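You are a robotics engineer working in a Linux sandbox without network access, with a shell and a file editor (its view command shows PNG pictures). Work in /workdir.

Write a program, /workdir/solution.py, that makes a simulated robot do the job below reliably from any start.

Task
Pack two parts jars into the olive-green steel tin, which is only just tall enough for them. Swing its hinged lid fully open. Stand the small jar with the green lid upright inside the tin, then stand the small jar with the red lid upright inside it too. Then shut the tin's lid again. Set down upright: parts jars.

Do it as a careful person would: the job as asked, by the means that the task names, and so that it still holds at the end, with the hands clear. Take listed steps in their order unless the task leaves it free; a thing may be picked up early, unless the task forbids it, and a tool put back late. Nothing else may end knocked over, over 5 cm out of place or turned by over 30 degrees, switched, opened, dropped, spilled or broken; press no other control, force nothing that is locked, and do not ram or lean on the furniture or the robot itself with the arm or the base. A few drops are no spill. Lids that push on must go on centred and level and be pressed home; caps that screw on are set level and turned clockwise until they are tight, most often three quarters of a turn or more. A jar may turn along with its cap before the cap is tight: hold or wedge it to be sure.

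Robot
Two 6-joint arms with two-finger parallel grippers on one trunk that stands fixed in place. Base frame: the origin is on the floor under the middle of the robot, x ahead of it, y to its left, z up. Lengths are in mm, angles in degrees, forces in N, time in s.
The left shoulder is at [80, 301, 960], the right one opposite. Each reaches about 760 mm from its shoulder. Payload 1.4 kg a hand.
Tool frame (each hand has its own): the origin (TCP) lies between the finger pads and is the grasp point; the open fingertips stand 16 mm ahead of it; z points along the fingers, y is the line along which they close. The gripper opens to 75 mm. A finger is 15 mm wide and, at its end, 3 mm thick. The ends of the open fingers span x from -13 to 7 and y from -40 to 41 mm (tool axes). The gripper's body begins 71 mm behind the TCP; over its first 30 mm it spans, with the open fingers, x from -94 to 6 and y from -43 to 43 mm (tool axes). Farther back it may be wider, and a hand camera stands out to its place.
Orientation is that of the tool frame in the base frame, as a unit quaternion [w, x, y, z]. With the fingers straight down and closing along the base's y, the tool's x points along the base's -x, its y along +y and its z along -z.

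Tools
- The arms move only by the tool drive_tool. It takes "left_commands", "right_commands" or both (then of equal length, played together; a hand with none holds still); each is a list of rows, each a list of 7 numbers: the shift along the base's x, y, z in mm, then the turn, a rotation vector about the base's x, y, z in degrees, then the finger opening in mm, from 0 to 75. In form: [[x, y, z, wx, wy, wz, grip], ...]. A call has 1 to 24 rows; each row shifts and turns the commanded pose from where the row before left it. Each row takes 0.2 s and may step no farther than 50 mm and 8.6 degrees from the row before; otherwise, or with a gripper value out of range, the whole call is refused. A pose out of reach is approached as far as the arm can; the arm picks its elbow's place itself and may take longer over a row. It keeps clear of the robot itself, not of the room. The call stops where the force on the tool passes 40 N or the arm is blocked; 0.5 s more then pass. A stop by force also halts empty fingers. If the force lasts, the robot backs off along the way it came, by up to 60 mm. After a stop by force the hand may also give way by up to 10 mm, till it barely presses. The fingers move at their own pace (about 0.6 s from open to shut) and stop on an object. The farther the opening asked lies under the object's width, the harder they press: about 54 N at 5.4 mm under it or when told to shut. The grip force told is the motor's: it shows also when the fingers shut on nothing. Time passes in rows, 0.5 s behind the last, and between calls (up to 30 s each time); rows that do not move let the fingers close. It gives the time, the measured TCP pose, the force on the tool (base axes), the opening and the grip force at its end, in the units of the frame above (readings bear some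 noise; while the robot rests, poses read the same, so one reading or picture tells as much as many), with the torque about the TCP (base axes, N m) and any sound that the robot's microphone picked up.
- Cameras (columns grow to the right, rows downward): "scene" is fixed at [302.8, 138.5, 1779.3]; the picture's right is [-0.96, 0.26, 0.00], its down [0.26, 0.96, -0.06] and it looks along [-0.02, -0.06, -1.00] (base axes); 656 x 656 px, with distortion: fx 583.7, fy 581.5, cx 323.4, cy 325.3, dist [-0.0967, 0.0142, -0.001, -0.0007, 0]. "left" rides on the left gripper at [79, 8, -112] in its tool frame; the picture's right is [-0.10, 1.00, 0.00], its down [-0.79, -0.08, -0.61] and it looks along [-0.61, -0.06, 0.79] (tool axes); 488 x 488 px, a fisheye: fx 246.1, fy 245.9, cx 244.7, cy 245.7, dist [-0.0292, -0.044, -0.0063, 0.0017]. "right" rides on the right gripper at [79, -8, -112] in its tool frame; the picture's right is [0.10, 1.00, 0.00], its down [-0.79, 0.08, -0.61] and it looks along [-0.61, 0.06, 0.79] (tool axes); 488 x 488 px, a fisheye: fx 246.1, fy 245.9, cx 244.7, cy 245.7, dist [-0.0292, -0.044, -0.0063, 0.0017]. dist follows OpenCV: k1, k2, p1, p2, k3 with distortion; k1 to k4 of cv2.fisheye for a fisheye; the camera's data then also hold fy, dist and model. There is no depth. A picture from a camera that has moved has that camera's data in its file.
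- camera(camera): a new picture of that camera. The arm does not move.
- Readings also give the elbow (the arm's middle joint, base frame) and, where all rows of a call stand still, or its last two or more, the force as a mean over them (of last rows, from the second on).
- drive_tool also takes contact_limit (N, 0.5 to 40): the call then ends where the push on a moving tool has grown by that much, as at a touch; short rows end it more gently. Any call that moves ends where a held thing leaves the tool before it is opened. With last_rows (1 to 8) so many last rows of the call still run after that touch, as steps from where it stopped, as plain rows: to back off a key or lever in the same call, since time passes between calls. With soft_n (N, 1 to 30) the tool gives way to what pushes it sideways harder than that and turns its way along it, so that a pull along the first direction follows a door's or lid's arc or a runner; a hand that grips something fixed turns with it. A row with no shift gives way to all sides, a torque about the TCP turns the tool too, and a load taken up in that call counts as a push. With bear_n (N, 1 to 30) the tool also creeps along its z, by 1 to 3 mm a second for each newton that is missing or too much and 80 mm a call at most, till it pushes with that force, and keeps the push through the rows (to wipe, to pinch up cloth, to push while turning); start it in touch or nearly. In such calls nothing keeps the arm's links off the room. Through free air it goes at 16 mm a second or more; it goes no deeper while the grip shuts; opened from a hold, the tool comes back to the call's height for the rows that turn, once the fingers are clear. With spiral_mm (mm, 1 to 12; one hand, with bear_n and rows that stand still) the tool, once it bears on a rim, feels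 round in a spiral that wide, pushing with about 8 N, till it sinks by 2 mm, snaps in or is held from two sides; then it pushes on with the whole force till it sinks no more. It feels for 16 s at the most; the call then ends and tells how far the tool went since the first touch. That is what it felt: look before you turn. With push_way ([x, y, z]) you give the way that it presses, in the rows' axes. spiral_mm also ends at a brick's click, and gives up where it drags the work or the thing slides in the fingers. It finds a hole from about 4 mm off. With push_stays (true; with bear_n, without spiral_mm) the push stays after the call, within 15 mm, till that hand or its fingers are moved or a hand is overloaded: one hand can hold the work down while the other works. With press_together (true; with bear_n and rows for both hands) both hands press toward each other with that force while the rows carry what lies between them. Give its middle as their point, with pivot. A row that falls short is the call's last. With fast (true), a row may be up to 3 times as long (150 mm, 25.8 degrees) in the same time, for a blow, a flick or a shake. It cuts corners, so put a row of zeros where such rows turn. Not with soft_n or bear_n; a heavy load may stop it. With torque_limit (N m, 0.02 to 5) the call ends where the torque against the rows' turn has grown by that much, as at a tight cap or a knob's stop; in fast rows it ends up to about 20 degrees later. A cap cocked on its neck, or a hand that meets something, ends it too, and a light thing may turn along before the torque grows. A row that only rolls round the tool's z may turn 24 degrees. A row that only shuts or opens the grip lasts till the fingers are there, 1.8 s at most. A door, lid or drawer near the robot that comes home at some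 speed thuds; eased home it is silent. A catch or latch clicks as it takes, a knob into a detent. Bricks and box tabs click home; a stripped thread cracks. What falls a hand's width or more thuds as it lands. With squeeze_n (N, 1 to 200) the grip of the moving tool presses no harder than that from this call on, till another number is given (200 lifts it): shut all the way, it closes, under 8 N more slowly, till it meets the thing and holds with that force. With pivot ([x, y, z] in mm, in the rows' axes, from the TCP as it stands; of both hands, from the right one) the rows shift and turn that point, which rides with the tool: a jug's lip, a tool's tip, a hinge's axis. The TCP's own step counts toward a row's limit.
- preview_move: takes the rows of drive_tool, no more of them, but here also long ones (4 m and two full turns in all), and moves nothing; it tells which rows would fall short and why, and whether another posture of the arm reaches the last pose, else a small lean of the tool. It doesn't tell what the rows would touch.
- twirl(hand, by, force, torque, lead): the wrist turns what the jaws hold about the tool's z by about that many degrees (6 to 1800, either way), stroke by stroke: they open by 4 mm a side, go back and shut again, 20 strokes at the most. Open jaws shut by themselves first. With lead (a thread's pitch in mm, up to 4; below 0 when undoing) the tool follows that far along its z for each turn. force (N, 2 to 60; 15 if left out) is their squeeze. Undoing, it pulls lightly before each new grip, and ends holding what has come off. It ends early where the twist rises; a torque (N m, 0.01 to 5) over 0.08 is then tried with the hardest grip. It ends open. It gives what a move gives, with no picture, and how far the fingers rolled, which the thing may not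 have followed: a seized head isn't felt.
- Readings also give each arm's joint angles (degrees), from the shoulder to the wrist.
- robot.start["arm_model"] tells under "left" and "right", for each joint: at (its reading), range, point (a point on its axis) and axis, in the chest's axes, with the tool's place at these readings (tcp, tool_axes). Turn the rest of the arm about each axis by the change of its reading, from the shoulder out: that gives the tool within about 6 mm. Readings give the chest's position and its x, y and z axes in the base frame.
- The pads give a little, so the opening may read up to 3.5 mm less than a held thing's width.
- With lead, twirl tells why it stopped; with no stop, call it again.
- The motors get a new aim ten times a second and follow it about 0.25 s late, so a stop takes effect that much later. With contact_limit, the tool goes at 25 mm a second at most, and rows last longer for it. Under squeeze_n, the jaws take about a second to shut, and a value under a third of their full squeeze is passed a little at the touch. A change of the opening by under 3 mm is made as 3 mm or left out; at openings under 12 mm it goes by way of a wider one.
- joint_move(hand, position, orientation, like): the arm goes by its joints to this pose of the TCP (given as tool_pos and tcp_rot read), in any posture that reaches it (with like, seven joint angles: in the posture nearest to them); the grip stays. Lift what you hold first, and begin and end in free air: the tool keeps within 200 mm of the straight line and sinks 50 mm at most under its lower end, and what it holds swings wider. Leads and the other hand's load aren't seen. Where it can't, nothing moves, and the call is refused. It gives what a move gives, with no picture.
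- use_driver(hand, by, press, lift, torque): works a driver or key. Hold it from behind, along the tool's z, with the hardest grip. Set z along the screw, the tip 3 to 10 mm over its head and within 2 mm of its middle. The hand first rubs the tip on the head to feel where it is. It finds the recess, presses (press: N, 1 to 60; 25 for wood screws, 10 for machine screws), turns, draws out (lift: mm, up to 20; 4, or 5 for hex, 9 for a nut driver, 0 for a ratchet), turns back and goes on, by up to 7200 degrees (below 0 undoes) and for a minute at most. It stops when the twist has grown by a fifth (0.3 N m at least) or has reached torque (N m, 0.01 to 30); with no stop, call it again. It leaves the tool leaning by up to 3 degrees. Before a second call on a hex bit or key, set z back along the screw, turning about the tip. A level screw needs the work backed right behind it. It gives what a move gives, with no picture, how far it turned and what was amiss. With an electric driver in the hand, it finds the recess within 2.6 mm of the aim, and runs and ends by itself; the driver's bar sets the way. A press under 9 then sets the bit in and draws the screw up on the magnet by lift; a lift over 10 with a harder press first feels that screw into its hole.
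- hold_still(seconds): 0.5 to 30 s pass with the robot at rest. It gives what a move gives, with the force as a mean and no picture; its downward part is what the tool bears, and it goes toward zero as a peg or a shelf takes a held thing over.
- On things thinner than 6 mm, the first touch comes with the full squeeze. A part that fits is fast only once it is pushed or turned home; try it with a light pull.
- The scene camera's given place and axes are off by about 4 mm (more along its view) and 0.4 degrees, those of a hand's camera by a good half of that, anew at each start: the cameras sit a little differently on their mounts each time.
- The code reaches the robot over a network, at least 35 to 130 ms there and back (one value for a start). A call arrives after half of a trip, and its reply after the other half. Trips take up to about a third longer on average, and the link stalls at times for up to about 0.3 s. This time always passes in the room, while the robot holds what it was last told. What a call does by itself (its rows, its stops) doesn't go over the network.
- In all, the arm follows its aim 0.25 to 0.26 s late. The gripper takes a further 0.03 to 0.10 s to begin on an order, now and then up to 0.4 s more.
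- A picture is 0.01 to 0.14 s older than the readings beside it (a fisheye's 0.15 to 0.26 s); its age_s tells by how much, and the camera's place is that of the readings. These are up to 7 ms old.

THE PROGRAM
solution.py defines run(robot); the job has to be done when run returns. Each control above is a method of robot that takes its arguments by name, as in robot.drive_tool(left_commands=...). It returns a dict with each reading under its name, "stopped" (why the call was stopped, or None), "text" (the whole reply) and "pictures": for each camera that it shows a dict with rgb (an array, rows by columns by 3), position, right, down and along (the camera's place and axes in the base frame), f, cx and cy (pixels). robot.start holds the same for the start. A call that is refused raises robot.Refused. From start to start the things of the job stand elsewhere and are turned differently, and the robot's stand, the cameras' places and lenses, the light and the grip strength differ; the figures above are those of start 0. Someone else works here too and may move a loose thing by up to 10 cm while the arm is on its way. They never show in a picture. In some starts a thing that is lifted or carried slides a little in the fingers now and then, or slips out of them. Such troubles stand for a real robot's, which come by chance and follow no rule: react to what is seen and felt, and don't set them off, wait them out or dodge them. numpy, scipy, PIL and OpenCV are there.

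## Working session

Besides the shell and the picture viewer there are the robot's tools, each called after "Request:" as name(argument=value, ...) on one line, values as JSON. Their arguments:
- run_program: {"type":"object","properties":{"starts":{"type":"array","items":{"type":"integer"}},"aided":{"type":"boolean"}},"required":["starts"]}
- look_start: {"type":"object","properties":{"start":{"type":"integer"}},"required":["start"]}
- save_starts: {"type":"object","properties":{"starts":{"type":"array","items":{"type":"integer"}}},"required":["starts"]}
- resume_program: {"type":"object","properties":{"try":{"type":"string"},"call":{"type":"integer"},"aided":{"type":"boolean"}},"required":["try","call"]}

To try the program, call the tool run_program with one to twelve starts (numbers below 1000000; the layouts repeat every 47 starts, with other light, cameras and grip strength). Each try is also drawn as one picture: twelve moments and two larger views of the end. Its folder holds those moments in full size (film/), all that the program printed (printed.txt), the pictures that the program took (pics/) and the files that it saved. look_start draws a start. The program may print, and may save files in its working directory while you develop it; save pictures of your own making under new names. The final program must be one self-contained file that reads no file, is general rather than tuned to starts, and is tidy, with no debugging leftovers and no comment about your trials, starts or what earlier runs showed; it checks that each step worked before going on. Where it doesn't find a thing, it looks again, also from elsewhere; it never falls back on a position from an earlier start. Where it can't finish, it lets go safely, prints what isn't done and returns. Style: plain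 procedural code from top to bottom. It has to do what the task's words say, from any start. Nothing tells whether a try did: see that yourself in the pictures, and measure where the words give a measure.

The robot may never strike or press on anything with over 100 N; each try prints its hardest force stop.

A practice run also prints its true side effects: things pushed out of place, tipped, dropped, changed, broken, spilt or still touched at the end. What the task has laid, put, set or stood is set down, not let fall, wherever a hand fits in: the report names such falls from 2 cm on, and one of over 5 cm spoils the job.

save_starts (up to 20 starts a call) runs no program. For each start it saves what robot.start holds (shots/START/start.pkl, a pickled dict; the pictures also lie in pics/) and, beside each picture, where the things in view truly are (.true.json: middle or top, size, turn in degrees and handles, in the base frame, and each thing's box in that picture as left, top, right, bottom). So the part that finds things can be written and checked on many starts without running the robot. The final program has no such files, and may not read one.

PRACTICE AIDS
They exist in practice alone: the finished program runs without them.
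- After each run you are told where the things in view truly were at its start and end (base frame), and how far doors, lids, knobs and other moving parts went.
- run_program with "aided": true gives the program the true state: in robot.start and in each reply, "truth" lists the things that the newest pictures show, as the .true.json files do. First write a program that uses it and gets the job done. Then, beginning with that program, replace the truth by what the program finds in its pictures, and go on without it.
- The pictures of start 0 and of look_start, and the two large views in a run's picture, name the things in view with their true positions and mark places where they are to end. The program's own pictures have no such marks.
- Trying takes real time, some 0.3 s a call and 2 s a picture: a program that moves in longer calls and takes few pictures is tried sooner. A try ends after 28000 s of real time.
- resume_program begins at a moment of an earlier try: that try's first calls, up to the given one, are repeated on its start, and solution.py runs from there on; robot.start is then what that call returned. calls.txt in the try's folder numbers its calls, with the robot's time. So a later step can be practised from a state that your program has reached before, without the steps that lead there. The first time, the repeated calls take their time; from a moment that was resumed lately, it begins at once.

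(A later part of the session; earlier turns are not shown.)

```bash
cd /workdir && ls && wc -l src/*.py dev/*.py && cat dev/build.sh dev/rep.sh dev/log.py
```

```text
dev
pics
runs
shots
solution.py
src
start0
  156 src/a_geometry.py
  315 src/b_vision.py
  285 src/c_planning.py
  179 src/d_motion.py
  250 src/e_job.py
   13 dev/aid.py
   57 dev/base.py
   25 dev/cam.py
   32 dev/e1.py
   21 dev/e2.py
   17 dev/e3.py
   18 dev/kin.py
   44 dev/log.py
    7 dev/mont.py
   12 dev/summ.py
   21 dev/t1.py
   18 dev/t10.py
    4 dev/t11.py
   16 dev/t12.py
   10 dev/t13.py
   11 dev/t14.py
    9 dev/t15.py
   43 dev/t16.py
    7 dev/t17.py
   12 dev/t18.py
   19 dev/t2.py
   10 dev/t3.py
   15 dev/t4.py
   28 dev/t5.py
    9 dev/t6.py
   15 dev/t7.py
   38 dev/t8.py
   21 dev/t9.py
   32 dev/vt.py
 1769 total
#!/bin/sh
cd /workdir && cat src/[a-e]_*.py dev/log.py > solution.py && python3 -c "exec(open('solution.py').read())"
#!/bin/sh
# rep.sh DIR : compact log
grep -v -e 'travel' -e SNAP $1/log.txt | sed 's/ yaw -45.0//g; s/\.0\([],]\)/\1/g' | cut -c1-${2:-170}


# ---- development logging
import pickle as _pk, time as _tm
np.set_printoptions(precision=1, suppress=True, linewidth=220)
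_S = {'rig': None, 'n': 0, 'f': None}
def _fmt(a):
    if isinstance(a, (float, np.floating)): return f'{a:.2f}'
    if isinstance(a, dict): return '{' + ' '.join(f'{k}:{_fmt(v)}' for k, v in a.items()) + '}'
    if isinstance(a, (tuple, list)): return '(' + ' '.join(_fmt(v) for v in a) + ')'
    return ' '.join(str(a).split())
def LOG(*a):
    if _S['f'] is None: _S['f'] = open('log.txt', 'w')
    t = _S['rig']['reading']['t'] if _S['rig'] else 0
    _S['f'].write(f'{t:6.1f} ' + ' '.join(_fmt(x) for x in a) + '\n'); _S['f'].flush()
_make_rig = make_rig
def make_rig(robot):
    _S['rig'] = _make_rig(robot); return _S['rig']
def _truth(r):
    t = r.get('truth')
    if not t: return
    t = t.get('things', t) if isinstance(t, dict) else t
    out = []
    for x in t:
        n = x['name']
        if n == 'battery tin lid': out.append(f"lid={x.get('now')}")
        elif n in ('steel battery tin', 'green jar lid', 'red jar lid') and 'centre' in x:
            out.append(f"{n.split()[0]}={x['centre']} yaw {x.get('yaw')}" + (f" tilt {x['tilt']}" if x.get('tilt') else ''))
    LOG('     TRUTH', ' '.join(out))
class _Spy:
    def __init__(self, robot): self.r = robot; self.start = robot.start; self.Refused = robot.Refused; self.calls = 0
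    def camera(self, camera):
        r = self.r.camera(camera=camera); _S['n'] += 1; self.calls += 1
        _pk.dump({'pic': r['pictures'][camera], 'cam': camera, 'r': {k: v for k, v in _S['rig']['reading'].items() if k != 'pictures'},
                  'truth': r.get('truth'), 'err': {h: JOINT_ERROR[h].copy() for h in HANDS}}, open(f"snap{_S['n']:03d}.pkl", 'wb'))
        LOG('SNAP', _S['n'], camera, 'call', self.calls); _truth(r)
        return r
    def drive_tool(self, **k):
        r = self.r.drive_tool(**k); self.calls += 1
        if 'heard' in r['text']: LOG('HEARD', r['text'][r['text'].index('heard'):][:60])
        return r
_run = run
def run(robot):
    _run(_Spy(robot)); LOG('END cpu', _tm.process_time())
```

```bash
cd /workdir && cat src/a_geometry.py src/b_vision.py
```

```text
"""Open the olive tin, stand the green-lidded and the red-lidded jar in it, and shut it again.

Lengths are in mm. Poses are 4 x 4 matrices. The tin's frame stands on the bench under its middle,
with x along the hinge and y toward the hinge. A jar's frame lies in the middle of its lid's top.
"""
import cv2
import numpy as np
from scipy.spatial.transform import Rotation

BENCH = 750.0
TIN_HALF = np.array([75.0, 55.0, 31.0])
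HINGE = np.array([0.0, 57.0, 63.0])
LID_MIDDLE = np.array([0.0, -57.4, -3.5])   # seen from the hinge, with the lid shut
LID_HALF = np.array([77.3, 56.9, 5.0])
BAR = np.array([0.0, -87.0, 22.2])          # the handle's bar, seen from the hinge
BAR_HALF = 22.0
BAR_RADIUS = 3.0
ROD = np.array([0.0, 1.2, 0.3])             # the hinge's rod
ROD_HALF = 60.0
ROD_RADIUS = 2.6
LID_OPEN = 100.0
JAR_RADIUS = 23.0
JAR_HEIGHT = 58.0
CAP_RADIUS = 22.5
CAP_HEIGHT = 11.0

HANDS = ("left", "right")
ARM_BASE = {"left": np.array([60.0, 300.0, 960.0]), "right": np.array([60.0, -300.0, 960.0])}
JOINT_ERROR = {hand: np.zeros(6) for hand in HANDS}   # true minus read angles, learnt from the hands' cameras
UP = np.array([0.0, 0.0, 1.0])


# ---------------------------------------------------------------- poses

def turn(vector):
    """Rotation matrices from rotation vectors in degrees."""
    vector = np.radians(np.asarray(vector, float))
    angle = np.linalg.norm(vector, axis=-1)[..., None, None]
    cross = np.cross(np.eye(3), vector[..., None, :]) / (angle + 1e-12)
    return np.eye(3) + np.sin(angle) * cross + (1 - np.cos(angle)) * cross @ cross


def turn_about(axis, degrees):
    return turn(np.asarray(degrees, float)[..., None] * np.asarray(axis, float))


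def turn_vector(rot):
    rot = np.asarray(rot)
    return np.degrees(Rotation.from_matrix(rot.reshape(-1, 3, 3)).as_rotvec()).reshape(rot.shape[:-1])


def make_pose(place, rot=np.eye(3)):
    place, rot = np.asarray(place, float), np.asarray(rot, float)
    pose = np.zeros(np.broadcast_shapes(place.shape[:-1], rot.shape[:-2]) + (4, 4))
    pose[..., :3, :3] = rot
    pose[..., :3, 3] = place
    pose[..., 3, 3] = 1.0
    return pose


def shifted(pose, shift):
    return make_pose(pose[..., :3, 3] + shift, pose[..., :3, :3])


def apply(pose, points):
    return np.asarray(points, float) @ np.swapaxes(pose[..., :3, :3], -1, -2) + pose[..., None, :3, 3]


def into(pose, points):
    return (points - pose[:3, 3]) @ pose[:3, :3]


def unit(vector):
    return vector / (np.linalg.norm(vector, axis=-1, keepdims=True) + 1e-9)


def yaw_of(pose):
    return np.degrees(np.arctan2(pose[..., 1, 0], pose[..., 0, 0]))


def half_turn(degrees):
    return (degrees + 180.0) % 360.0 - 180.0


def lid_frame(tin, angle):
    """The frame at the hinge that swings with the lid."""
    return tin @ make_pose(HINGE, turn_about([-1, 0, 0], angle))


def tin_boxes(tin, angle):
    return [(tin @ make_pose([0, 0, TIN_HALF[2]]), TIN_HALF),
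            (lid_frame(tin, angle) @ make_pose(LID_MIDDLE), LID_HALF)]


# ---------------------------------------------------------------- the arm's shape

def solve_arm(hand, poses):
    """Joint angles, spare reach, and the elbow and wrist points for tool poses."""
    x, z = poses[..., :3, 0], poses[..., :3, 2]
    lower_wrist = poses[..., :3, 3] - 44.0 * x - 166.3 * z
    arm = lower_wrist - ARM_BASE[hand]
    swing = np.arctan2(arm[..., 1], arm[..., 0])
    out = np.stack([np.cos(swing), np.sin(swing), 0 * swing], -1)
    pitch = np.arctan2((z * out).sum(-1), z[..., 2]) % (2 * np.pi)
    far = np.hypot(arm[..., 0], arm[..., 1]) - 20.0 - 74.0 * np.sin(pitch)
    high = arm[..., 2] - 74.0 * np.cos(pitch)
    upper, fore, crank = 264.0, np.hypot(245.0, 60.0), np.arctan2(60.0, 245.0)
    span = np.hypot(far, high)
    bend = np.arccos(np.clip((span ** 2 - upper ** 2 - fore ** 2) / (2 * upper * fore), -1, 1))
    shoulder = np.arctan2(far, high) - np.arctan2(fore * np.sin(bend), upper + fore * np.cos(bend))
    side = np.arcsin(np.clip((z * np.cross(UP, out)).sum(-1), -1, 1))
    x_unrolled = np.cos(pitch)[..., None] * out - np.sin(pitch)[..., None] * UP
    roll = np.arctan2((x * np.cross(z, x_unrolled)).sum(-1), (x * x_unrolled).sum(-1))
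    joints = np.degrees(np.stack([swing, shoulder, bend + crank, pitch - shoulder - bend - crank, side, roll], -1))
    elbow = ARM_BASE[hand] + (20.0 + upper * np.sin(shoulder))[..., None] * out + (upper * np.cos(shoulder))[..., None] * UP
    upper_wrist = ARM_BASE[hand] + (20.0 + far)[..., None] * out + high[..., None] * UP
    return joints, upper + fore - span, elbow, upper_wrist, lower_wrist - 70.0 * x_unrolled


def finger_balls(opening):
    """Balls (x, y, z, radius) in the tool frame that fill both wedge-shaped fingers."""
    balls = []
    for z in (14, 9, 3, -4, -12, -21, -31, -42, -53):
        radius = 1.5 + (16 - z) * 0.135
        back = np.interp(-z, [-16, 0, 20, 40, 58], [-8, -22, -43, -72, -97])
        count = int(np.ceil((7 - back - 2 * radius) / (5 + radius))) + 1
        for x in np.linspace(back + radius, 7 - radius, count):
            balls += [(x, sign * (opening / 2 + radius), z, radius) for sign in (-1, 1)]
    return np.array(balls)


def hand_balls(hand, opening):
    """Balls in the tool frame that fill the fingers, the gripper's body and the camera on its stalk."""
    wide = opening / 2 + 16
    side = 8.0 if hand == "left" else -8.0
    balls = [(x, y, -65, 9) for x in np.linspace(-89, 0, 7) for y in (-wide, wide)]
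    balls += [(x, y, -77, 14) for x in (-82, -44, -6) for y in (-31, -10, 10, 31)]
    balls += [(-44, 0, z, 31) for z in (-110, -140, -170)]
    balls += [(x, side * x / 85, -130 + x / 10, 8) for x in range(0, 75, 12)]
    balls += [(86, side, -121, 18)]
    return np.vstack([finger_balls(opening), balls])


def arm_balls(hand, poses):
    """Balls in the base frame that fill the wrist, the forearm and the upper arm."""
    _, _, elbow, wrist, motor = solve_arm(hand, poses)
    centres = [motor] + [wrist + (elbow - wrist) * s for s in np.linspace(0, 1, 7)]
    centres += [elbow + (ARM_BASE[hand] - elbow) * s for s in (0.25, 0.5, 0.75)]
    return np.stack(centres, -2), np.array([42.0] + [48.0] * 10)


def body_balls(hand, poses, opening):
    balls = hand_balls(hand, opening)
    centres, radii = arm_balls(hand, poses)
    return np.concatenate([apply(poses, balls[:, :3]), centres], -2), np.concatenate([balls[:, 3], radii])


# ---------------------------------------------------------------- pictures

def project(view, points):
    """Pixel places of base-frame points; points behind the camera land far outside the picture."""
    local = (points - view["position"]) @ view["axes"]
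    k = view["dist"]
    if view["model"] == "fisheye":
        off_axis = np.hypot(local[..., 0], local[..., 1]) + 1e-9
        angle = np.arctan2(off_axis, local[..., 2])
        a2 = np.minimum(angle, 1.25) ** 2
        scale = angle * (1 + a2 * (k[0] + a2 * (k[1] + a2 * (k[2] + a2 * k[3])))) / off_axis
        u, v = local[..., 0] * scale, local[..., 1] * scale
    else:
        depth = np.maximum(local[..., 2], 1.0)
        x, y = local[..., 0] / depth, local[..., 1] / depth
        r2 = np.minimum(x * x + y * y, 1.5)
        scale = 1 + r2 * (k[0] + r2 * (k[1] + r2 * k[4]))
        u = x * scale + 2 * k[2] * x * y + k[3] * (r2 + 2 * x * x)
        v = y * scale + k[2] * (r2 + 2 * y * y) + 2 * k[3] * x * y
    return np.clip(np.stack([view["f"] * u + view["cx"], view["fy"] * v + view["cy"]], -1), -5000, 5000)


def sample(image, pixels):
    flat = pixels.reshape(-1, 2).astype(np.float32)
    padded = np.zeros((-(-max(len(flat), 1) // 1000) * 1000, 2), np.float32)
    padded[:len(flat)] = flat
    values = cv2.remap(image, padded.reshape(-1, 1000, 2), None, cv2.INTER_LINEAR, borderMode=cv2.BORDER_CONSTANT)
    return values.reshape(-1)[:len(flat)].reshape(pixels.shape[:-1])


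def masked(view, centres, radii):
    """The view with the parts that these balls cover marked as unseen."""
    seen = view["seen"].copy()
    distances = np.linalg.norm(centres - view["position"], axis=1)
    for pixel, distance, radius in zip(project(view, centres), distances, radii):
        if distance > radius + 25:
            size = view["f"] * radius / distance * 1.15 + 5
            cv2.circle(seen, (int(pixel[0]), int(pixel[1])), int(size), 0.0, -1)
    return {**view, "seen": seen}


def make_view(picture, correction=np.eye(4)):
    """A picture with its camera, its colour maps, and a mask of what can be seen in it."""
    view = {key: picture[key] for key in ("f", "cx", "cy")}
    view["fy"] = picture.get("fy", picture["f"])
    view["model"] = picture.get("model", "radial")
    view["dist"] = np.append(np.asarray(picture.get("dist", []), float), np.zeros(5))
    view["position"] = apply(correction, [picture["position"]])[0]
    left, _, right = np.linalg.svd(np.array([picture["right"], picture["down"], picture["along"]], float).T)
    view["axes"] = correction[:3, :3] @ left @ right
    rgb = cv2.GaussianBlur(np.asarray(picture["rgb"], np.float32), (0, 0), 0.8)
    rows, columns = np.indices(rgb.shape[:2])
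    view["seen"] = np.ones(rgb.shape[:2], np.float32)
    if view["model"] == "fisheye":
        view["seen"][np.hypot(columns - view["cx"], rows - view["cy"]) > 0.48 * rgb.shape[0]] = 0.0

    # Most of the room is grey, which gives the white balance.
    total = rgb.sum(2) + 1.0
    usable = (view["seen"] > 0) & (total > 60) & (rgb.max(2) < 245)
    shares = (rgb / total[..., None])[usable]
    shares = shares[shares[:, 1] < np.quantile(shares[:, 1], 0.2) + 0.014]
    rgb = rgb / (3 * np.median(shares, 0))
    red, green, blue = rgb[..., 0], rgb[..., 1], rgb[..., 2]
    view["light"] = rgb.sum(2) + 25.0
    view["green"] = np.maximum(np.minimum(green - red - 1.5 * np.maximum(red - blue, 0), 2 * (green - blue)), 0)
    view["red"] = np.maximum(red - np.maximum(green, blue) - np.maximum(green - blue, 0), 0)
    view["blue"] = np.maximum(blue - np.maximum(red, green), 0)
    vivid = np.maximum((green - red) / view["light"] - 0.09, (red - blue) / view["light"] - 0.15)
    view["olive"] = np.maximum(2 * green - red - blue, 0) * np.clip(1 - vivid / 0.04, 0, 1)
    for colour, full in (("olive", 0.07), ("green", 0.15), ("red", 0.1), ("blue", 0.1)):
        view[colour + " share"] = np.minimum(view[colour] / view["light"] / full, 1.0).astype(np.float32)
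    return view


def ray_meets_box(eye, points, box, half):
    start, way = into(box, eye), (points - eye) @ box[:3, :3] + 1e-9
    near, far = (-half - start) / way, (half - start) / way
    enter, leave = np.minimum(near, far).max(-1), np.maximum(near, far).min(-1)
    return (enter < leave) & (leave > 0), enter


def metal_outline(eye, tin, angle):
    """Both edges of the handle's bar and posts and of the hinge's rod, where they stand before the paint."""
    lid = lid_frame(tin, angle)
    on_bar = [BAR + [x, 0, 0] for x in np.linspace(6 - BAR_HALF, BAR_HALF - 6, 8)]
    on_rod = [ROD + [x, 0, 0] for x in np.linspace(4 - ROD_HALF, ROD_HALF - 4, 16)]
    on_posts = [BAR + [x, 0, z] for x in (-BAR_HALF, BAR_HALF) for z in (-15, -11, -7)]
    centres = apply(lid, on_bar + on_rod + on_posts)
    radii = np.repeat([BAR_RADIUS, ROD_RADIUS, BAR_RADIUS], [len(on_bar), len(on_rod), len(on_posts)])[:, None]
    along = np.array([lid[:3, 0]] * len(on_bar + on_rod) + [lid[:3, 2]] * len(on_posts))
    across = np.cross(along, unit(centres - eye))
    shown = np.linalg.norm(across, axis=1) > 0.4
    parts = []
    for side in (unit(across), -unit(across)):
        edges = centres + radii * side
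        backed = np.any([ray_meets_box(eye, edges + 4 * side, *box)[0] for box in tin_boxes(tin, angle)], 0)
        hits = [ray_meets_box(eye, edges, *box) for box in tin_boxes(tin, angle)]
        hidden = np.any([hit & (at < 1 - 2 / np.linalg.norm(edges - eye, axis=1)) for hit, at in hits], 0)
        parts.append(np.hstack([edges, -side, along, np.ones((len(side), 1))])[shown & backed & ~hidden])
    return np.vstack(parts)


def tin_outline(eye, tin, angle):
    """Points on the tin's outline as seen from the eye: place, outward way, way along, and 1 on the lid."""
    boxes = tin_boxes(tin, angle)
    parts = []
    for index, (box, half) in enumerate(boxes):
        local = into(box, eye)
        for along in range(3):
            a, b = (along + 1) % 3, (along + 2) % 3
            for sign_a in (-1, 1):
                for sign_b in (-1, 1):
                    if (sign_a * local[a] > half[a]) == (sign_b * local[b] > half[b]):
                        continue
                    count = max(1, int(half[along] / 2.5))
                    points = np.zeros((count, 3))
                    points[:, along] = ((np.arange(count) + 0.5) / count * 2 - 1) * max(half[along] - 3, 0)
                    points[:, a], points[:, b] = sign_a * half[a], sign_b * half[b]
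                    points = apply(box, points)
                    other, other_half = boxes[1 - index]
                    points = points[~ray_meets_box(eye, points, other, other_half + 0.3)[0]]
                    outward = sign_a * box[:3, a] + sign_b * box[:3, b]
                    parts.append(np.hstack([points, np.tile([*outward, *box[:3, along], index], (len(points), 1))]))
    parts = np.vstack(parts)
    parts = parts[~ray_meets_box(eye, parts[:, :3], lid_frame(tin, angle) @ make_pose(ROD), np.array([ROD_HALF + 2, 4, 4]))[0]]
    parts = np.vstack([parts, metal_outline(eye, tin, angle)])
    return parts[:, :3], parts[:, 3:6], parts[:, 6:9], parts[:, 9]


def cap_outline(eye, jar, _=0.0):
    """The same for a jar's lid: the far part of its upper rim and the near part of its lower rim."""
    local = into(jar, eye)
    around = np.linspace(0, 2 * np.pi, 60, endpoint=False)
    ring = np.stack([np.cos(around), np.sin(around), 0 * around], 1)
    lower = ring @ local > CAP_RADIUS
    points = ring * CAP_RADIUS - np.outer(lower, UP) * CAP_HEIGHT
    outward = ring + np.outer(1 - 2.0 * lower, UP)
    rot = jar[:3, :3]
    return apply(jar, points), outward @ rot.T, np.cross(UP, ring) @ rot.T, np.zeros(len(ring))


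def outline_pixels(view, points, outward, along):
    pixels = project(view, points)
    tangent = unit(project(view, points + along) - pixels)
    normal = np.stack([-tangent[:, 1], tangent[:, 0]], 1)
    normal *= np.sign(((project(view, points + outward) - pixels) * normal).sum(1))[:, None]
    return pixels, normal


def search_bench(view, colour, outline, guess, span, yaws, angles=(0.0,)):
    """The best match of an outline over places around the guess: its score, pose and lid angle."""
    pixel_size = np.linalg.norm(guess[:3, 3] - view["position"]) / view["f"]
    step = max(span / 8, 3.0)
    reach = max(step / pixel_size, 2.5)
    image = cv2.GaussianBlur(view[colour + " share"], (0, 0), reach / 2)
    ticks = np.arange(-span, span + 0.1, step)
    shifts = np.array([(x, y, 0.0) for x in ticks for y in ticks])
    best = (-1.0, guess, angles[0])
    for angle in angles:
        for yaw in yaws:
            pose = make_pose(guess[:3, 3], turn_about(UP, yaw) @ guess[:3, :3])
            points, outward, along, _ = (part[::2] for part in outline(view["position"], pose, angle))
            normal = outline_pixels(view, points, outward, along)[1] * reach
            pixels = project(view, points + shifts[:, None])
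            seen = sample(view["seen"], pixels)
            contrast = (sample(image, pixels - normal) - sample(image, pixels + normal)) * seen
            scores = contrast.sum(1) / np.maximum(seen.sum(1), 0.6 * len(points))
            if scores.max() > best[0]:
                best = (scores.max(), shifted(pose, shifts[scores.argmax()]), angle)
    return best


def fit_outline(view, colour, outline, pose, angle, loose, reaches=(12, 9, 6, 4, 3, 3)):
    """Pull an outline onto the colour's edges.

    loose tells how far the shift (3), the turn (3) and the lid's angle may stray from the guess.
    Returns the pose, the angle, the share of the seen outline that lies on an edge, and the share seen.
    """
    loose = np.maximum(np.asarray(loose, float), 1e-3)
    moved = np.zeros(7)
    matched = seen_share = 0.0
    for reach in reaches:
        points, outward, along, on_lid = outline(view["position"], pose, angle)
        pixels, normal = outline_pixels(view, points, outward, along)
        offsets = np.arange(-reach - 1.5, reach + 1.6, 0.5)
        lines = pixels[:, None] + offsets[:, None] * normal[:, None]
        seen = sample(view["seen"], lines[:, len(offsets) // 2 - 6:len(offsets) // 2 + 7]).min(1) > 0.5
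        seen_share = seen.mean()
        if seen.sum() < 12:
            return pose, angle, 0.0, seen_share
        share = sample(view[colour + " share"], lines)
        strength = sample(view[colour].astype(np.float32), lines)
        drop = (share[:, :-6] - share[:, 6:]) * (sample(view["seen"], lines[:, 3:-3]) > 0.5)
        places = offsets[3:-3]
        peak = (drop * (1 - 0.4 * (places / reach) ** 2)).argmax(1)
        found = seen & (drop[np.arange(len(peak)), peak] > 0.3 * max(np.quantile(drop.max(1)[seen], 0.7), 0.15))
        slope = np.maximum(strength[:, 2:-4] - strength[:, 4:-2], 0) ** 2 * (np.abs(places - places[peak][:, None]) <= 2.0)
        error = (slope * places).sum(1) / (slope.sum(1) + 1e-9)
        found &= slope.sum(1) > 0

        hinge = lid_frame(pose, angle)
        motions = [np.tile(axis, (len(points), 1)) for axis in np.eye(3)]
        motions += [np.cross(np.radians(axis), points - pose[:3, 3]) for axis in np.eye(3)]
        motions += [np.cross(-np.radians(hinge[:3, 0]), points - hinge[:3, 3]) * on_lid[:, None]]
        effect = np.stack([((project(view, points + 0.1 * m) - pixels) * normal).sum(1) * 10 for m in motions], 1)
        change = np.zeros(7)
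        for width in (reach, reach / 2, reach / 3, reach / 4):
            weight = found / (1 + ((error - effect @ change) / max(width, 0.7)) ** 2) ** 2 / 4.0
            change = np.linalg.solve((effect.T * weight) @ effect + np.diag(loose ** -2),
                                     (effect.T * weight) @ error - moved / loose ** 2)
        moved += change
        pose = make_pose(pose[:3, 3] + change[:3], turn(change[3:6]) @ pose[:3, :3])
        angle += change[6]
        matched = (found & (np.abs(error - effect @ change) < 1.5)).sum() / seen.sum()
    return pose, angle, matched, seen_share



# ---------------------------------------------------------------- finding things

CELL = 2.5
WORK_AREA = np.stack(np.meshgrid(np.arange(120, 900, CELL), np.arange(-560, 560, CELL), indexing="ij"), -1)


def from_above(view, image, height):
    """A picture redrawn over the work area, for what lies at this height."""
    points = np.dstack([WORK_AREA, np.full(WORK_AREA.shape[:2], height)])
    return cv2.remap(image.astype(np.float32), project(view, points).astype(np.float32), None, cv2.INTER_LINEAR)


def ring_mean(image, inner, outer):
    reach = int(outer / CELL)
    distance = np.hypot(*np.mgrid[-reach:reach + 1, -reach:reach + 1]) * CELL
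    kernel = ((distance >= inner) & (distance <= outer)).astype(np.float32)
    return cv2.filter2D(image, -1, kernel / kernel.sum(), borderType=cv2.BORDER_CONSTANT)


def peaks_of(scores, count, apart):
    scores = scores.copy()
    for _ in range(count):
        cell = np.unravel_index(scores.argmax(), scores.shape)
        yield WORK_AREA[cell], scores[cell]
        scores[np.linalg.norm(WORK_AREA - WORK_AREA[cell], axis=-1) < apart] = -1.0


def handle_evidence(view, tin, angle):
    """How clearly the bare metal bar shows before the paint, from 0 to 1."""
    lid = lid_frame(tin, angle)
    centres = apply(lid, [BAR + [x, 0, 0] for x in np.linspace(-16, 16, 9)])
    across = unit(np.cross(lid[:3, 0], centres - view["position"]))
    pixels = project(view, centres + np.array([-10, -2, 0, 2, 10.0])[:, None, None] * across)
    paint = sample(view["olive share"], pixels)
    shown = sample(view["seen"], pixels).min(0)
    return float(np.mean(shown * (1 - paint[1:4].min(0) / (paint[[0, 4]].min(0) + 0.02)).clip(0, 1)))


def slack_of(view):
    """How far a level thing on the bench may seem shifted and turned, as the camera's pose is not exact."""
    return [20, 20, 12, 3, 3, 6] if view["model"] == "fisheye" else [15, 15, 3, 0.3, 0.3, 6]


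def find_tin(view, angles):
    """The tin's pose and its lid's angle, wherever it stands in the work area, or None."""
    paint = from_above(view, view["olive share"] * view["seen"], BENCH + 55)
    best = (0.0, None)
    for place, cover in peaks_of(ring_mean(paint, 0, 55) - 0.7 * ring_mean(paint, 125, 145), 2, 150):
        if cover < 0.15 or best[0] > 1.0:
            break
        for angle in angles:
            for first_yaw in (0, 180):
                yaws = range(first_yaw, first_yaw + 180, 12)
                tin = search_bench(view, "olive", tin_outline, make_pose([*place, BENCH]), 48, yaws, (angle,))[1]
                tin = search_bench(view, "olive", tin_outline, tin, 9, (-6, -3, 0, 3, 6), (angle,))[1]
                tin, fitted, matched, seen = fit_outline(view, "olive", tin_outline, tin, angle,
                                                         slack_of(view) + [8 if angle else 2], (6, 4, 3, 3))
                score = matched + 0.3 * (handle_evidence(view, tin, fitted) if angle == 0 else 0.5)
                if matched > 0.72 and seen > 0.6 and score > best[0]:
                    best = (score, (make_pose([*tin[:2, 3], BENCH], turn_about(UP, yaw_of(tin))), fitted))
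    return best[1]


def locate_tin(view, tin, angles, angle_slack):
    """The tin's pose and its lid's angle as a hand's camera shows them near the expected pose, or None."""
    guesses = [(tin, angles[0])]
    for yaws in ((-8, -5), (-2, 0, 2), (5, 8)):
        guesses.append(search_bench(view, "olive", tin_outline, tin, 30, yaws, angles)[1:])
    fits = [fit_outline(view, "olive", tin_outline, *guess, slack_of(view) + [angle_slack]) for guess in guesses]
    pose, angle, matched, seen = max(fits, key=lambda fit: fit[2])
    LOG('locate_tin', matched, seen, (pose - tin)[:3, 3], turn_vector(pose[:3, :3] @ tin[:3, :3].T), angle)
    return (pose, angle) if matched > 0.68 and seen > 0.3 else None


def find_jar(view, colour):
    """The pose of the standing jar with this lid, wherever it is in the work area, or None."""
    strength = from_above(view, view[colour] / view["light"], BENCH + JAR_HEIGHT - 2)
    seen = from_above(view, view["seen"], BENCH + JAR_HEIGHT - 2)
    inside, around = ring_mean(strength, 0, 19), ring_mean(strength, 28, 34)
    spread = np.sqrt(np.maximum(ring_mean(strength ** 2, 0, 19) - inside ** 2, 0))
    scores = (inside - around - spread) / (inside + 0.01) * (ring_mean(seen, 0, 19) > 0.5)
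    best = (0.0, None)
    for place, score in peaks_of(scores, 3, 40):
        jar, _, matched, shown = fit_outline(view, colour, cap_outline, make_pose([*place, BENCH + JAR_HEIGHT]), 0.0,
                                             slack_of(view)[:5] + [0, 0], (5, 3, 3))
        if score > 0.5 and matched > 0.85 and shown > 0.6 and score + matched > best[0]:
            best = (score + matched, make_pose([*jar[:2, 3], BENCH + JAR_HEIGHT]))
    return best[1]


def locate_jar(view, colour, jar, span=30, slack=(15, 15, 10, 2, 2, 0)):
    """A jar's pose as a hand's camera shows it near the expected one, or None."""
    guess = search_bench(view, colour, cap_outline, jar, span, (0,))[1]
    pose, _, matched, seen = fit_outline(view, colour, cap_outline, guess, 0.0, [*slack, 0])
    LOG('locate_jar', colour, matched, seen, (pose - jar)[:3, 3], turn_vector(pose[:3, :3] @ jar[:3, :3].T))
    return pose if matched > 0.75 and seen > 0.4 else None
```

```bash
cd /workdir && cat src/c_planning.py
```

```text
# ---------------------------------------------------------------- planning
# A world is a dict: "tin" (pose), "angle" (of its lid) and "jars" (colour: pose).

FINGERS_DOWN = np.diag([-1.0, 1.0, -1.0])
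JOINT_LIMITS = np.array([125.0, 88.0, 175.0, 88.0, 88.0, 118.0])
CHEST = (make_pose([49, 0, 876]), np.array([119.0, 432.0, 22.0]), False)
CLUTTER_TOP = 822.0
BAR_IN_HAND = np.array([-2.0, 0.0, 5.0])
JAR_IN_HAND = np.array([-4.0, 0.0, 0.0])
GRIP_DEPTH = 9.0            # a jar is held this far under its top, so that the pads lie on its body
BAR_OPENING = 24.0
JAR_OPENING = 74.0
RELEASE_OPENING = 55.0
HOVER = 45.0
LIFT = 25.0
OVER_RIM = 80.0


def tool_pose(hand, joints):
    swing, shoulder, bend, wrist, side, roll = np.moveaxis(np.asarray(joints, float), -1, 0)
    base = turn_about(UP, swing)
    upper, fore, link = (base @ turn_about([0, 1, 0], a) for a in (shoulder, shoulder + bend, shoulder + bend + wrist))
    rot = link @ turn_about([-1, 0, 0], side) @ turn_about(UP, roll)
    place = base @ [20.0, 0, 0] + upper @ [0, 0, 264.0] + fore @ [-60.0, 0, 245.0] + link @ [0, 0, 74.0]
    return make_pose(ARM_BASE[hand] + place + rot @ [44.0, 0, 166.3], rot)


def joint_room(hand, poses):
    """How far poses lie inside what the arm can do, in degrees; 2 mm of reach count as one."""
    joints, spare_reach = solve_arm(hand, poses)[:2]
    return np.minimum((JOINT_LIMITS - np.abs(joints - JOINT_ERROR[hand])).min(-1), spare_reach / 2)


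def obstacles_in(world, without=None, hollow=False, handle=True):
    """Boxes and cylinders as (pose, half sizes, round)."""
    tin = world["tin"]
    body, lid = tin_boxes(tin, world["angle"])
    things = [CHEST, (*lid, False)]
    if hollow:
        things += [(body[0] @ make_pose([s * 74, 0, 0]), np.array([1.0, 55, 31]), False) for s in (-1, 1)]
        things += [(body[0] @ make_pose([0, s * 54, 0]), np.array([75, 1.0, 31]), False) for s in (-1, 1)]
    else:
        things.append((*body, False))
    hinge = lid_frame(tin, world["angle"])
    if handle:
        things.append((hinge @ make_pose(BAR - [0, 0, 9]), np.array([BAR_HALF + 3, 3, 12]), False))
    else:
        things += [(hinge @ make_pose(BAR + [s * BAR_HALF, 0, -12]), np.array([3.0, 3, 8]), True) for s in (-1, 1)]
    for colour, jar in world["jars"].items():
        if colour != without:
            things.append((jar @ make_pose([0, 0, -JAR_HEIGHT / 2]), np.array([JAR_RADIUS, 0, JAR_HEIGHT / 2]), True))
    return things


def gaps(centres, radii, obstacles):
    """The least gap between each set of balls and the obstacles."""
    flat = centres.reshape(-1, 3).astype(np.float32).T.copy()
    least = np.full(flat.shape[1], 999.0, np.float32)
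    for pose, half, is_round in obstacles:
        x, y, z = np.abs(pose[:3, :3].T.astype(np.float32) @ (flat - pose[:3, 3:].astype(np.float32)))
        x, y = (np.hypot(x, y) - half[0], y * 0 - 999) if is_round else (x - half[0], y - half[1])
        z = z - half[2]
        outside = np.sqrt(np.maximum(x, 0) ** 2 + np.maximum(y, 0) ** 2 + np.maximum(z, 0) ** 2)
        least = np.minimum(least, outside + np.minimum(np.maximum(np.maximum(x, y), z), 0))
    return (least.reshape(centres.shape[:-1]) - radii).min(-1)


def jar_balls(jar):
    """Balls that fill a jar."""
    ring = [(15 * np.cos(a), 15 * np.sin(a), z) for a in np.radians(range(0, 360, 45)) for z in (-7, -29, -51)]
    return apply(jar, ring), np.full(len(ring), 9.0)


def shortfall(value, good, least):
    """No cost above the good value, a cost of 1 at the least value allowed, and forbidden below it."""
    return np.where(value < least, np.inf, (np.maximum(good - value, 0) / (good - least)) ** 2)


def pose_cost(hand, poses, opening, obstacles, good_gap, least_gap, least_room):
    """What speaks against each pose: joints near their ends, narrow gaps, parts down among the clutter."""
    cost = shortfall(joint_room(hand, poses), 16.0, least_room)
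    possible = np.isfinite(cost)
    if possible.any():
        centres, radii = body_balls(hand, poses[possible], opening)
        from_tips = np.linalg.norm(centres[0] - poses[possible][0, :3, 3], axis=1)
        radii = radii + 0.035 * np.minimum(from_tips, 250.0)
        heights = centres[..., 2] - radii
        cost[possible] += shortfall(gaps(centres, radii, obstacles), good_gap, least_gap)
        cost[possible] += shortfall(heights.min(-1) - BENCH, 8.0, 2.0)
        cost[possible] += 0.7 * shortfall(heights[:, from_tips > 65].min(-1), CLUTTER_TOP, BENCH + 4)
    return cost


def backed_off(poses, distance):
    return shifted(poses, -distance * poses[..., :3, 2])


def turn_between(poses, other):
    """Angles between orientations, in degrees."""
    return np.degrees(np.arccos(np.clip(((poses[..., :3, :3] * other[:3, :3]).sum((-1, -2)) - 1) / 2, -1, 1)))


def handle_poses(tin, angle, flip, leans, tilts):
    """Pinches across the handle's bar: leaning about the bar, and tilted along it."""
    rot = tin[:3, :3] @ turn_about([-1, 0, 0], leans) @ turn_about(UP, flip) @ turn_about([0, -1, 0], tilts) @ FINGERS_DOWN
    return make_pose(apply(lid_frame(tin, angle), [BAR])[0] - rot @ BAR_IN_HAND, rot)


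def tin_between(tin, end_tin, share):
    rot = turn(share * turn_vector(end_tin[:3, :3] @ tin[:3, :3].T)) @ tin[:3, :3]
    return make_pose(tin[:3, 3] + share * (end_tin - tin)[:3, 3], rot)


def plan_lead(world, end_tin, end_angle, hands=HANDS, near=None, least_room=5.0):
    """The best way to lead the handle till tin and lid stand as asked: cost, hand, and the tool's poses.

    The round bar can roll between the pads, so the tool need not turn as far as the lid does.
    """
    leans, tilts = np.meshgrid(np.arange(-50, 91, 5.0), np.arange(-30, 61, 5.0), indexing="ij")
    extent = abs(end_angle - world["angle"]) + turn_between(end_tin, world["tin"]) + np.linalg.norm(end_tin - world["tin"]) / 2
    shares = np.linspace(0, 1, max(2, int(extent / 10 + 1.5)))
    angles = world["angle"] + shares * (end_angle - world["angle"])
    moves = [(a, b) for a in range(-3, 4) for b in (-1, 0, 1)]
    best = (np.inf, None, None)
    for hand in hands:
        for flip in (0.0, 180.0):
            sources, total = [], None
            for index, (share, angle) in enumerate(zip(shares, angles)):
                tin = tin_between(world["tin"], end_tin, share)
                poses = handle_poses(tin, angle, flip, leans, tilts)
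                obstacles = obstacles_in({**world, "tin": tin, "angle": angle}, handle=False)
                if index == 0:
                    total = np.zeros(leans.shape) if near is None else (turn_between(poses, near) / 20) ** 2
                    total[total > 9] = np.inf
                else:
                    padded = np.pad(total, 3, constant_values=np.inf)
                    rolled = angle - angles[index - 1]
                    options = np.array([padded[3 - a:3 - a + len(total), 3 - b:3 - b + total.shape[1]]
                                        + 0.0004 * (5 * a - 0.5 * rolled) ** 2 + 0.015 * b * b for a, b in moves])
                    total = options.min(0)
                    sources.append(options.argmin(0))
                total[np.abs(leans - angle) > 95] = np.inf
                live = np.isfinite(total)
                if not live.any():
                    break
                total[live] += 3 / len(angles) * pose_cost(hand, poses[live], 6.0, obstacles, 6.0, 1.5, least_room)
                total += (tilts / 45) ** 2 / len(angles)
                if index in (0, len(angles) - 1):
                    total += 0.5 * ((leans - angle + 10) / 70) ** 2
                    for distance, least_gap in ((0.0, 0.5), (14.0, 0.5), (30.0, 2.0)):
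                        live = np.isfinite(total)
                        total[live] += 0.5 * pose_cost(hand, backed_off(poses[live], distance), BAR_OPENING,
                                                       obstacles, 6.0, least_gap, least_room - 1)
            if total.min() < best[0]:
                cells = [np.unravel_index(total.argmin(), total.shape)]
                for source in sources[::-1]:
                    cells.append(tuple(np.subtract(cells[-1], moves[source[cells[-1]]])))
                cells.reverse()
                fine = np.linspace(0, 1, 2 * len(shares) - 1)
                way = [np.interp(fine, shares, values) for values in (angles, [leans[c] for c in cells], [tilts[c] for c in cells])]
                poses = [handle_poses(tin_between(world["tin"], end_tin, share), angle, flip, lean, tilt)
                         for share, angle, lean, tilt in zip(fine, *way)]
                best = (total.min(), hand, np.array(poses))
    return best


GRIP_TILTS = np.arange(-20, 66, 5.0)
GRIP_YAWS = np.arange(-180, 180, 10.0)


def grip_poses(jar, tilts, yaws):
    """Grips on a jar with the pads along its sides, for each tilt and each yaw about its axis."""
    rot = turn_about(UP, yaws)[None] @ turn_about([0, -1, 0], tilts)[:, None] @ FINGERS_DOWN
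    return jar @ make_pose([0, 0, -GRIP_DEPTH] - rot @ JAR_IN_HAND, rot)


def summed_cost(hand, stages, obstacles, good_gap, least_gap, least_room):
    """The cost of passing through several (poses, opening), worked out only where it is still possible."""
    total = np.zeros(stages[0][0].shape[:-2])
    for poses, _ in stages:
        total[joint_room(hand, poses) < least_room] = np.inf
    for poses, opening in stages:
        live = np.isfinite(total)
        total[live] += pose_cost(hand, poses[live], opening, obstacles, good_gap, least_gap, least_room) * 2 / len(stages)
    return total


def pick_cost(world, colour, hand, grips, least_room=5.0):
    stages = [(backed_off(grips, d), JAR_OPENING) for d in (0.0, HOVER / 2, HOVER)]
    stages.append((shifted(grips, LIFT * UP), 2 * JAR_RADIUS))
    return summed_cost(hand, stages, obstacles_in(world, without=colour), 14.0, 2.0, least_room)


def place_cost(world, colour, hand, grips, least_room=5.0):
    stages = [(shifted(grips, height * UP), RELEASE_OPENING) for height in (0.0, OVER_RIM, OVER_RIM / 3)]
    return summed_cost(hand, stages, obstacles_in(world, without=colour, hollow=True), 9.0, 0.0, least_room)


def is_inside(world, jar):
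    middle = into(world["tin"], apply(jar, [[0, 0, -JAR_HEIGHT / 2]]))[0]
    return abs(middle[0]) < TIN_HALF[0] - 10 and abs(middle[1]) < TIN_HALF[1] - 10


def slots_in(world, colour, sides=(-1, 1)):
    """Free places for a jar's top in the tin's frame, and what speaks against each."""
    others = [into(world["tin"], jar[:3, 3]) for name, jar in world["jars"].items() if name != colour and is_inside(world, jar)]
    across = (20, 26, 32, 38, 44) if others else (26, 32, 38, 44)
    slots = np.array([(side * x, y, 2.0 + JAR_HEIGHT) for side in sides for x in across for y in range(-24, 25, 8)])
    gap = (TIN_HALF[:2] - 2.0 - JAR_RADIUS - np.abs(slots[:, :2])).min(1)
    for other in others:
        gap = np.minimum(gap, np.linalg.norm((slots - other)[:, :2], axis=1) - 2 * JAR_RADIUS)
    cost = shortfall(gap, 15.0, 5.0) + (0.0 if others else ((44 - np.abs(slots[:, 0])) / 18) ** 2)
    return slots[np.isfinite(cost)], cost[np.isfinite(cost)]


def plan_transfer(world, colour, sides=(-1, 1), hands=HANDS):
    """The best way to take a standing jar into the tin: cost, hand, the grip, the slot, and the grip there."""
    best = (np.inf, None, None, None, None)
    slots, slot_costs = slots_in(world, colour, sides)
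    for hand in hands:
        grips = grip_poses(world["jars"][colour], GRIP_TILTS, GRIP_YAWS)
        picks = pick_cost(world, colour, hand, grips) + ((GRIP_TILTS[:, None] - 15) / 60) ** 2
        for tilt in np.argsort(picks.min(1)):
            if picks[tilt].min() >= best[0] or not len(slots):
                break
            over_slots = grip_poses(world["tin"] @ make_pose(slots)[:, None], GRIP_TILTS[[tilt]], GRIP_YAWS)
            costs = place_cost(world, colour, hand, over_slots) + slot_costs[:, None] + picks[tilt].min()
            if costs.min() < best[0]:
                slot, yaw = np.unravel_index(costs.argmin(), costs.shape)
                best = (costs.min(), hand, grips[tilt, picks[tilt].argmin()], make_pose(slots[slot]), over_slots[slot, yaw])
    return best


def plan_packing(world):
    """The cost of packing both jars into the open tin, and the end of the tin that the green one gets."""
    world = {**world, "angle": LID_OPEN}
    best = (np.inf, 1)
    for side in (-1, 1):
        cost, _, _, slot, _ = plan_transfer(world, "green", (side,))
        if cost < best[0]:
            cost += plan_transfer({**world, "jars": {**world["jars"], "green": world["tin"] @ slot}}, "red")[0]
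            best = min(best, (cost, side))
    return best


def plan_release(world, colour, hand, carried, near):
    """The pose near the given one at which to let a carried jar go in the tin, or None."""
    side = np.sign(into(world["tin"], (near @ carried)[:3, 3])[0])
    alone = not any(is_inside(world, jar) for name, jar in world["jars"].items() if name != colour)
    slots, slot_costs = slots_in(world, colour, (side,) if alone else (-1, 1))
    spins = make_pose(np.zeros(3), turn_about(UP, np.arange(-180, 180, 5.0)))
    poses = world["tin"] @ make_pose(slots)[:, None] @ spins @ np.linalg.inv(carried)
    costs = place_cost(world, colour, hand, poses, least_room=2.5) + slot_costs[:, None]
    costs += (turn_between(poses, near) / 30) ** 2 + (np.linalg.norm((poses - near)[..., :2, 3], axis=-1) / 25) ** 2
    return poses[np.unravel_index(costs.argmin(), costs.shape)] if np.isfinite(costs).any() else None


def job_cost(world, limit=np.inf):
    """What speaks against doing the whole job with the tin where it stands."""
    cost = plan_lead(world, world["tin"], LID_OPEN)[0]
    return cost + plan_packing(world)[0] if cost < limit else np.inf


def plan_tin_place(world):
    """Where the shut tin should stand so that everything is within reach; it is left alone if that will do."""
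    best = (job_cost(world), world["tin"])
    shifts = [(0.0, 0.0)] + [(d * np.cos(a), d * np.sin(a)) for d in (20, 40) for a in np.radians(range(0, 360, 45))]
    places = [(2.2 + 0.5 * (np.hypot(x, y) / 40) ** 2 + 0.6 * (yaw / 40) ** 2,
               make_pose(world["tin"][:3, 3] + [x, y, 0], turn_about(UP, yaw) @ world["tin"][:3, :3]))
              for x, y in shifts for yaw in range(-60, 61, 15) if x or y or yaw]
    standing = [jar for jar in world["jars"].values() if not is_inside(world, jar)]
    for cost, tin in sorted(places, key=lambda place: place[0]):
        if cost + 1.5 > best[0]:
            break
        swept = [(*tin_boxes(tin_between(world["tin"], tin, share), 0.0)[0], False) for share in (0.3, 0.6, 1.0)]
        now = [(*tin_boxes(world["tin"], 0.0)[0], False)]
        if any(gaps(*jar_balls(jar), swept) < min(10.0, gaps(*jar_balls(jar), now)) for jar in standing):
            continue
        cost += job_cost({**world, "tin": tin}, best[0] - cost)
        if cost < best[0]:
            cost += 0.5 * plan_lead(world, tin, 0.0)[0]
            best = min(best, (cost, tin), key=lambda place: place[0])
    LOG('tin place', best[0])
    return best[1]
```

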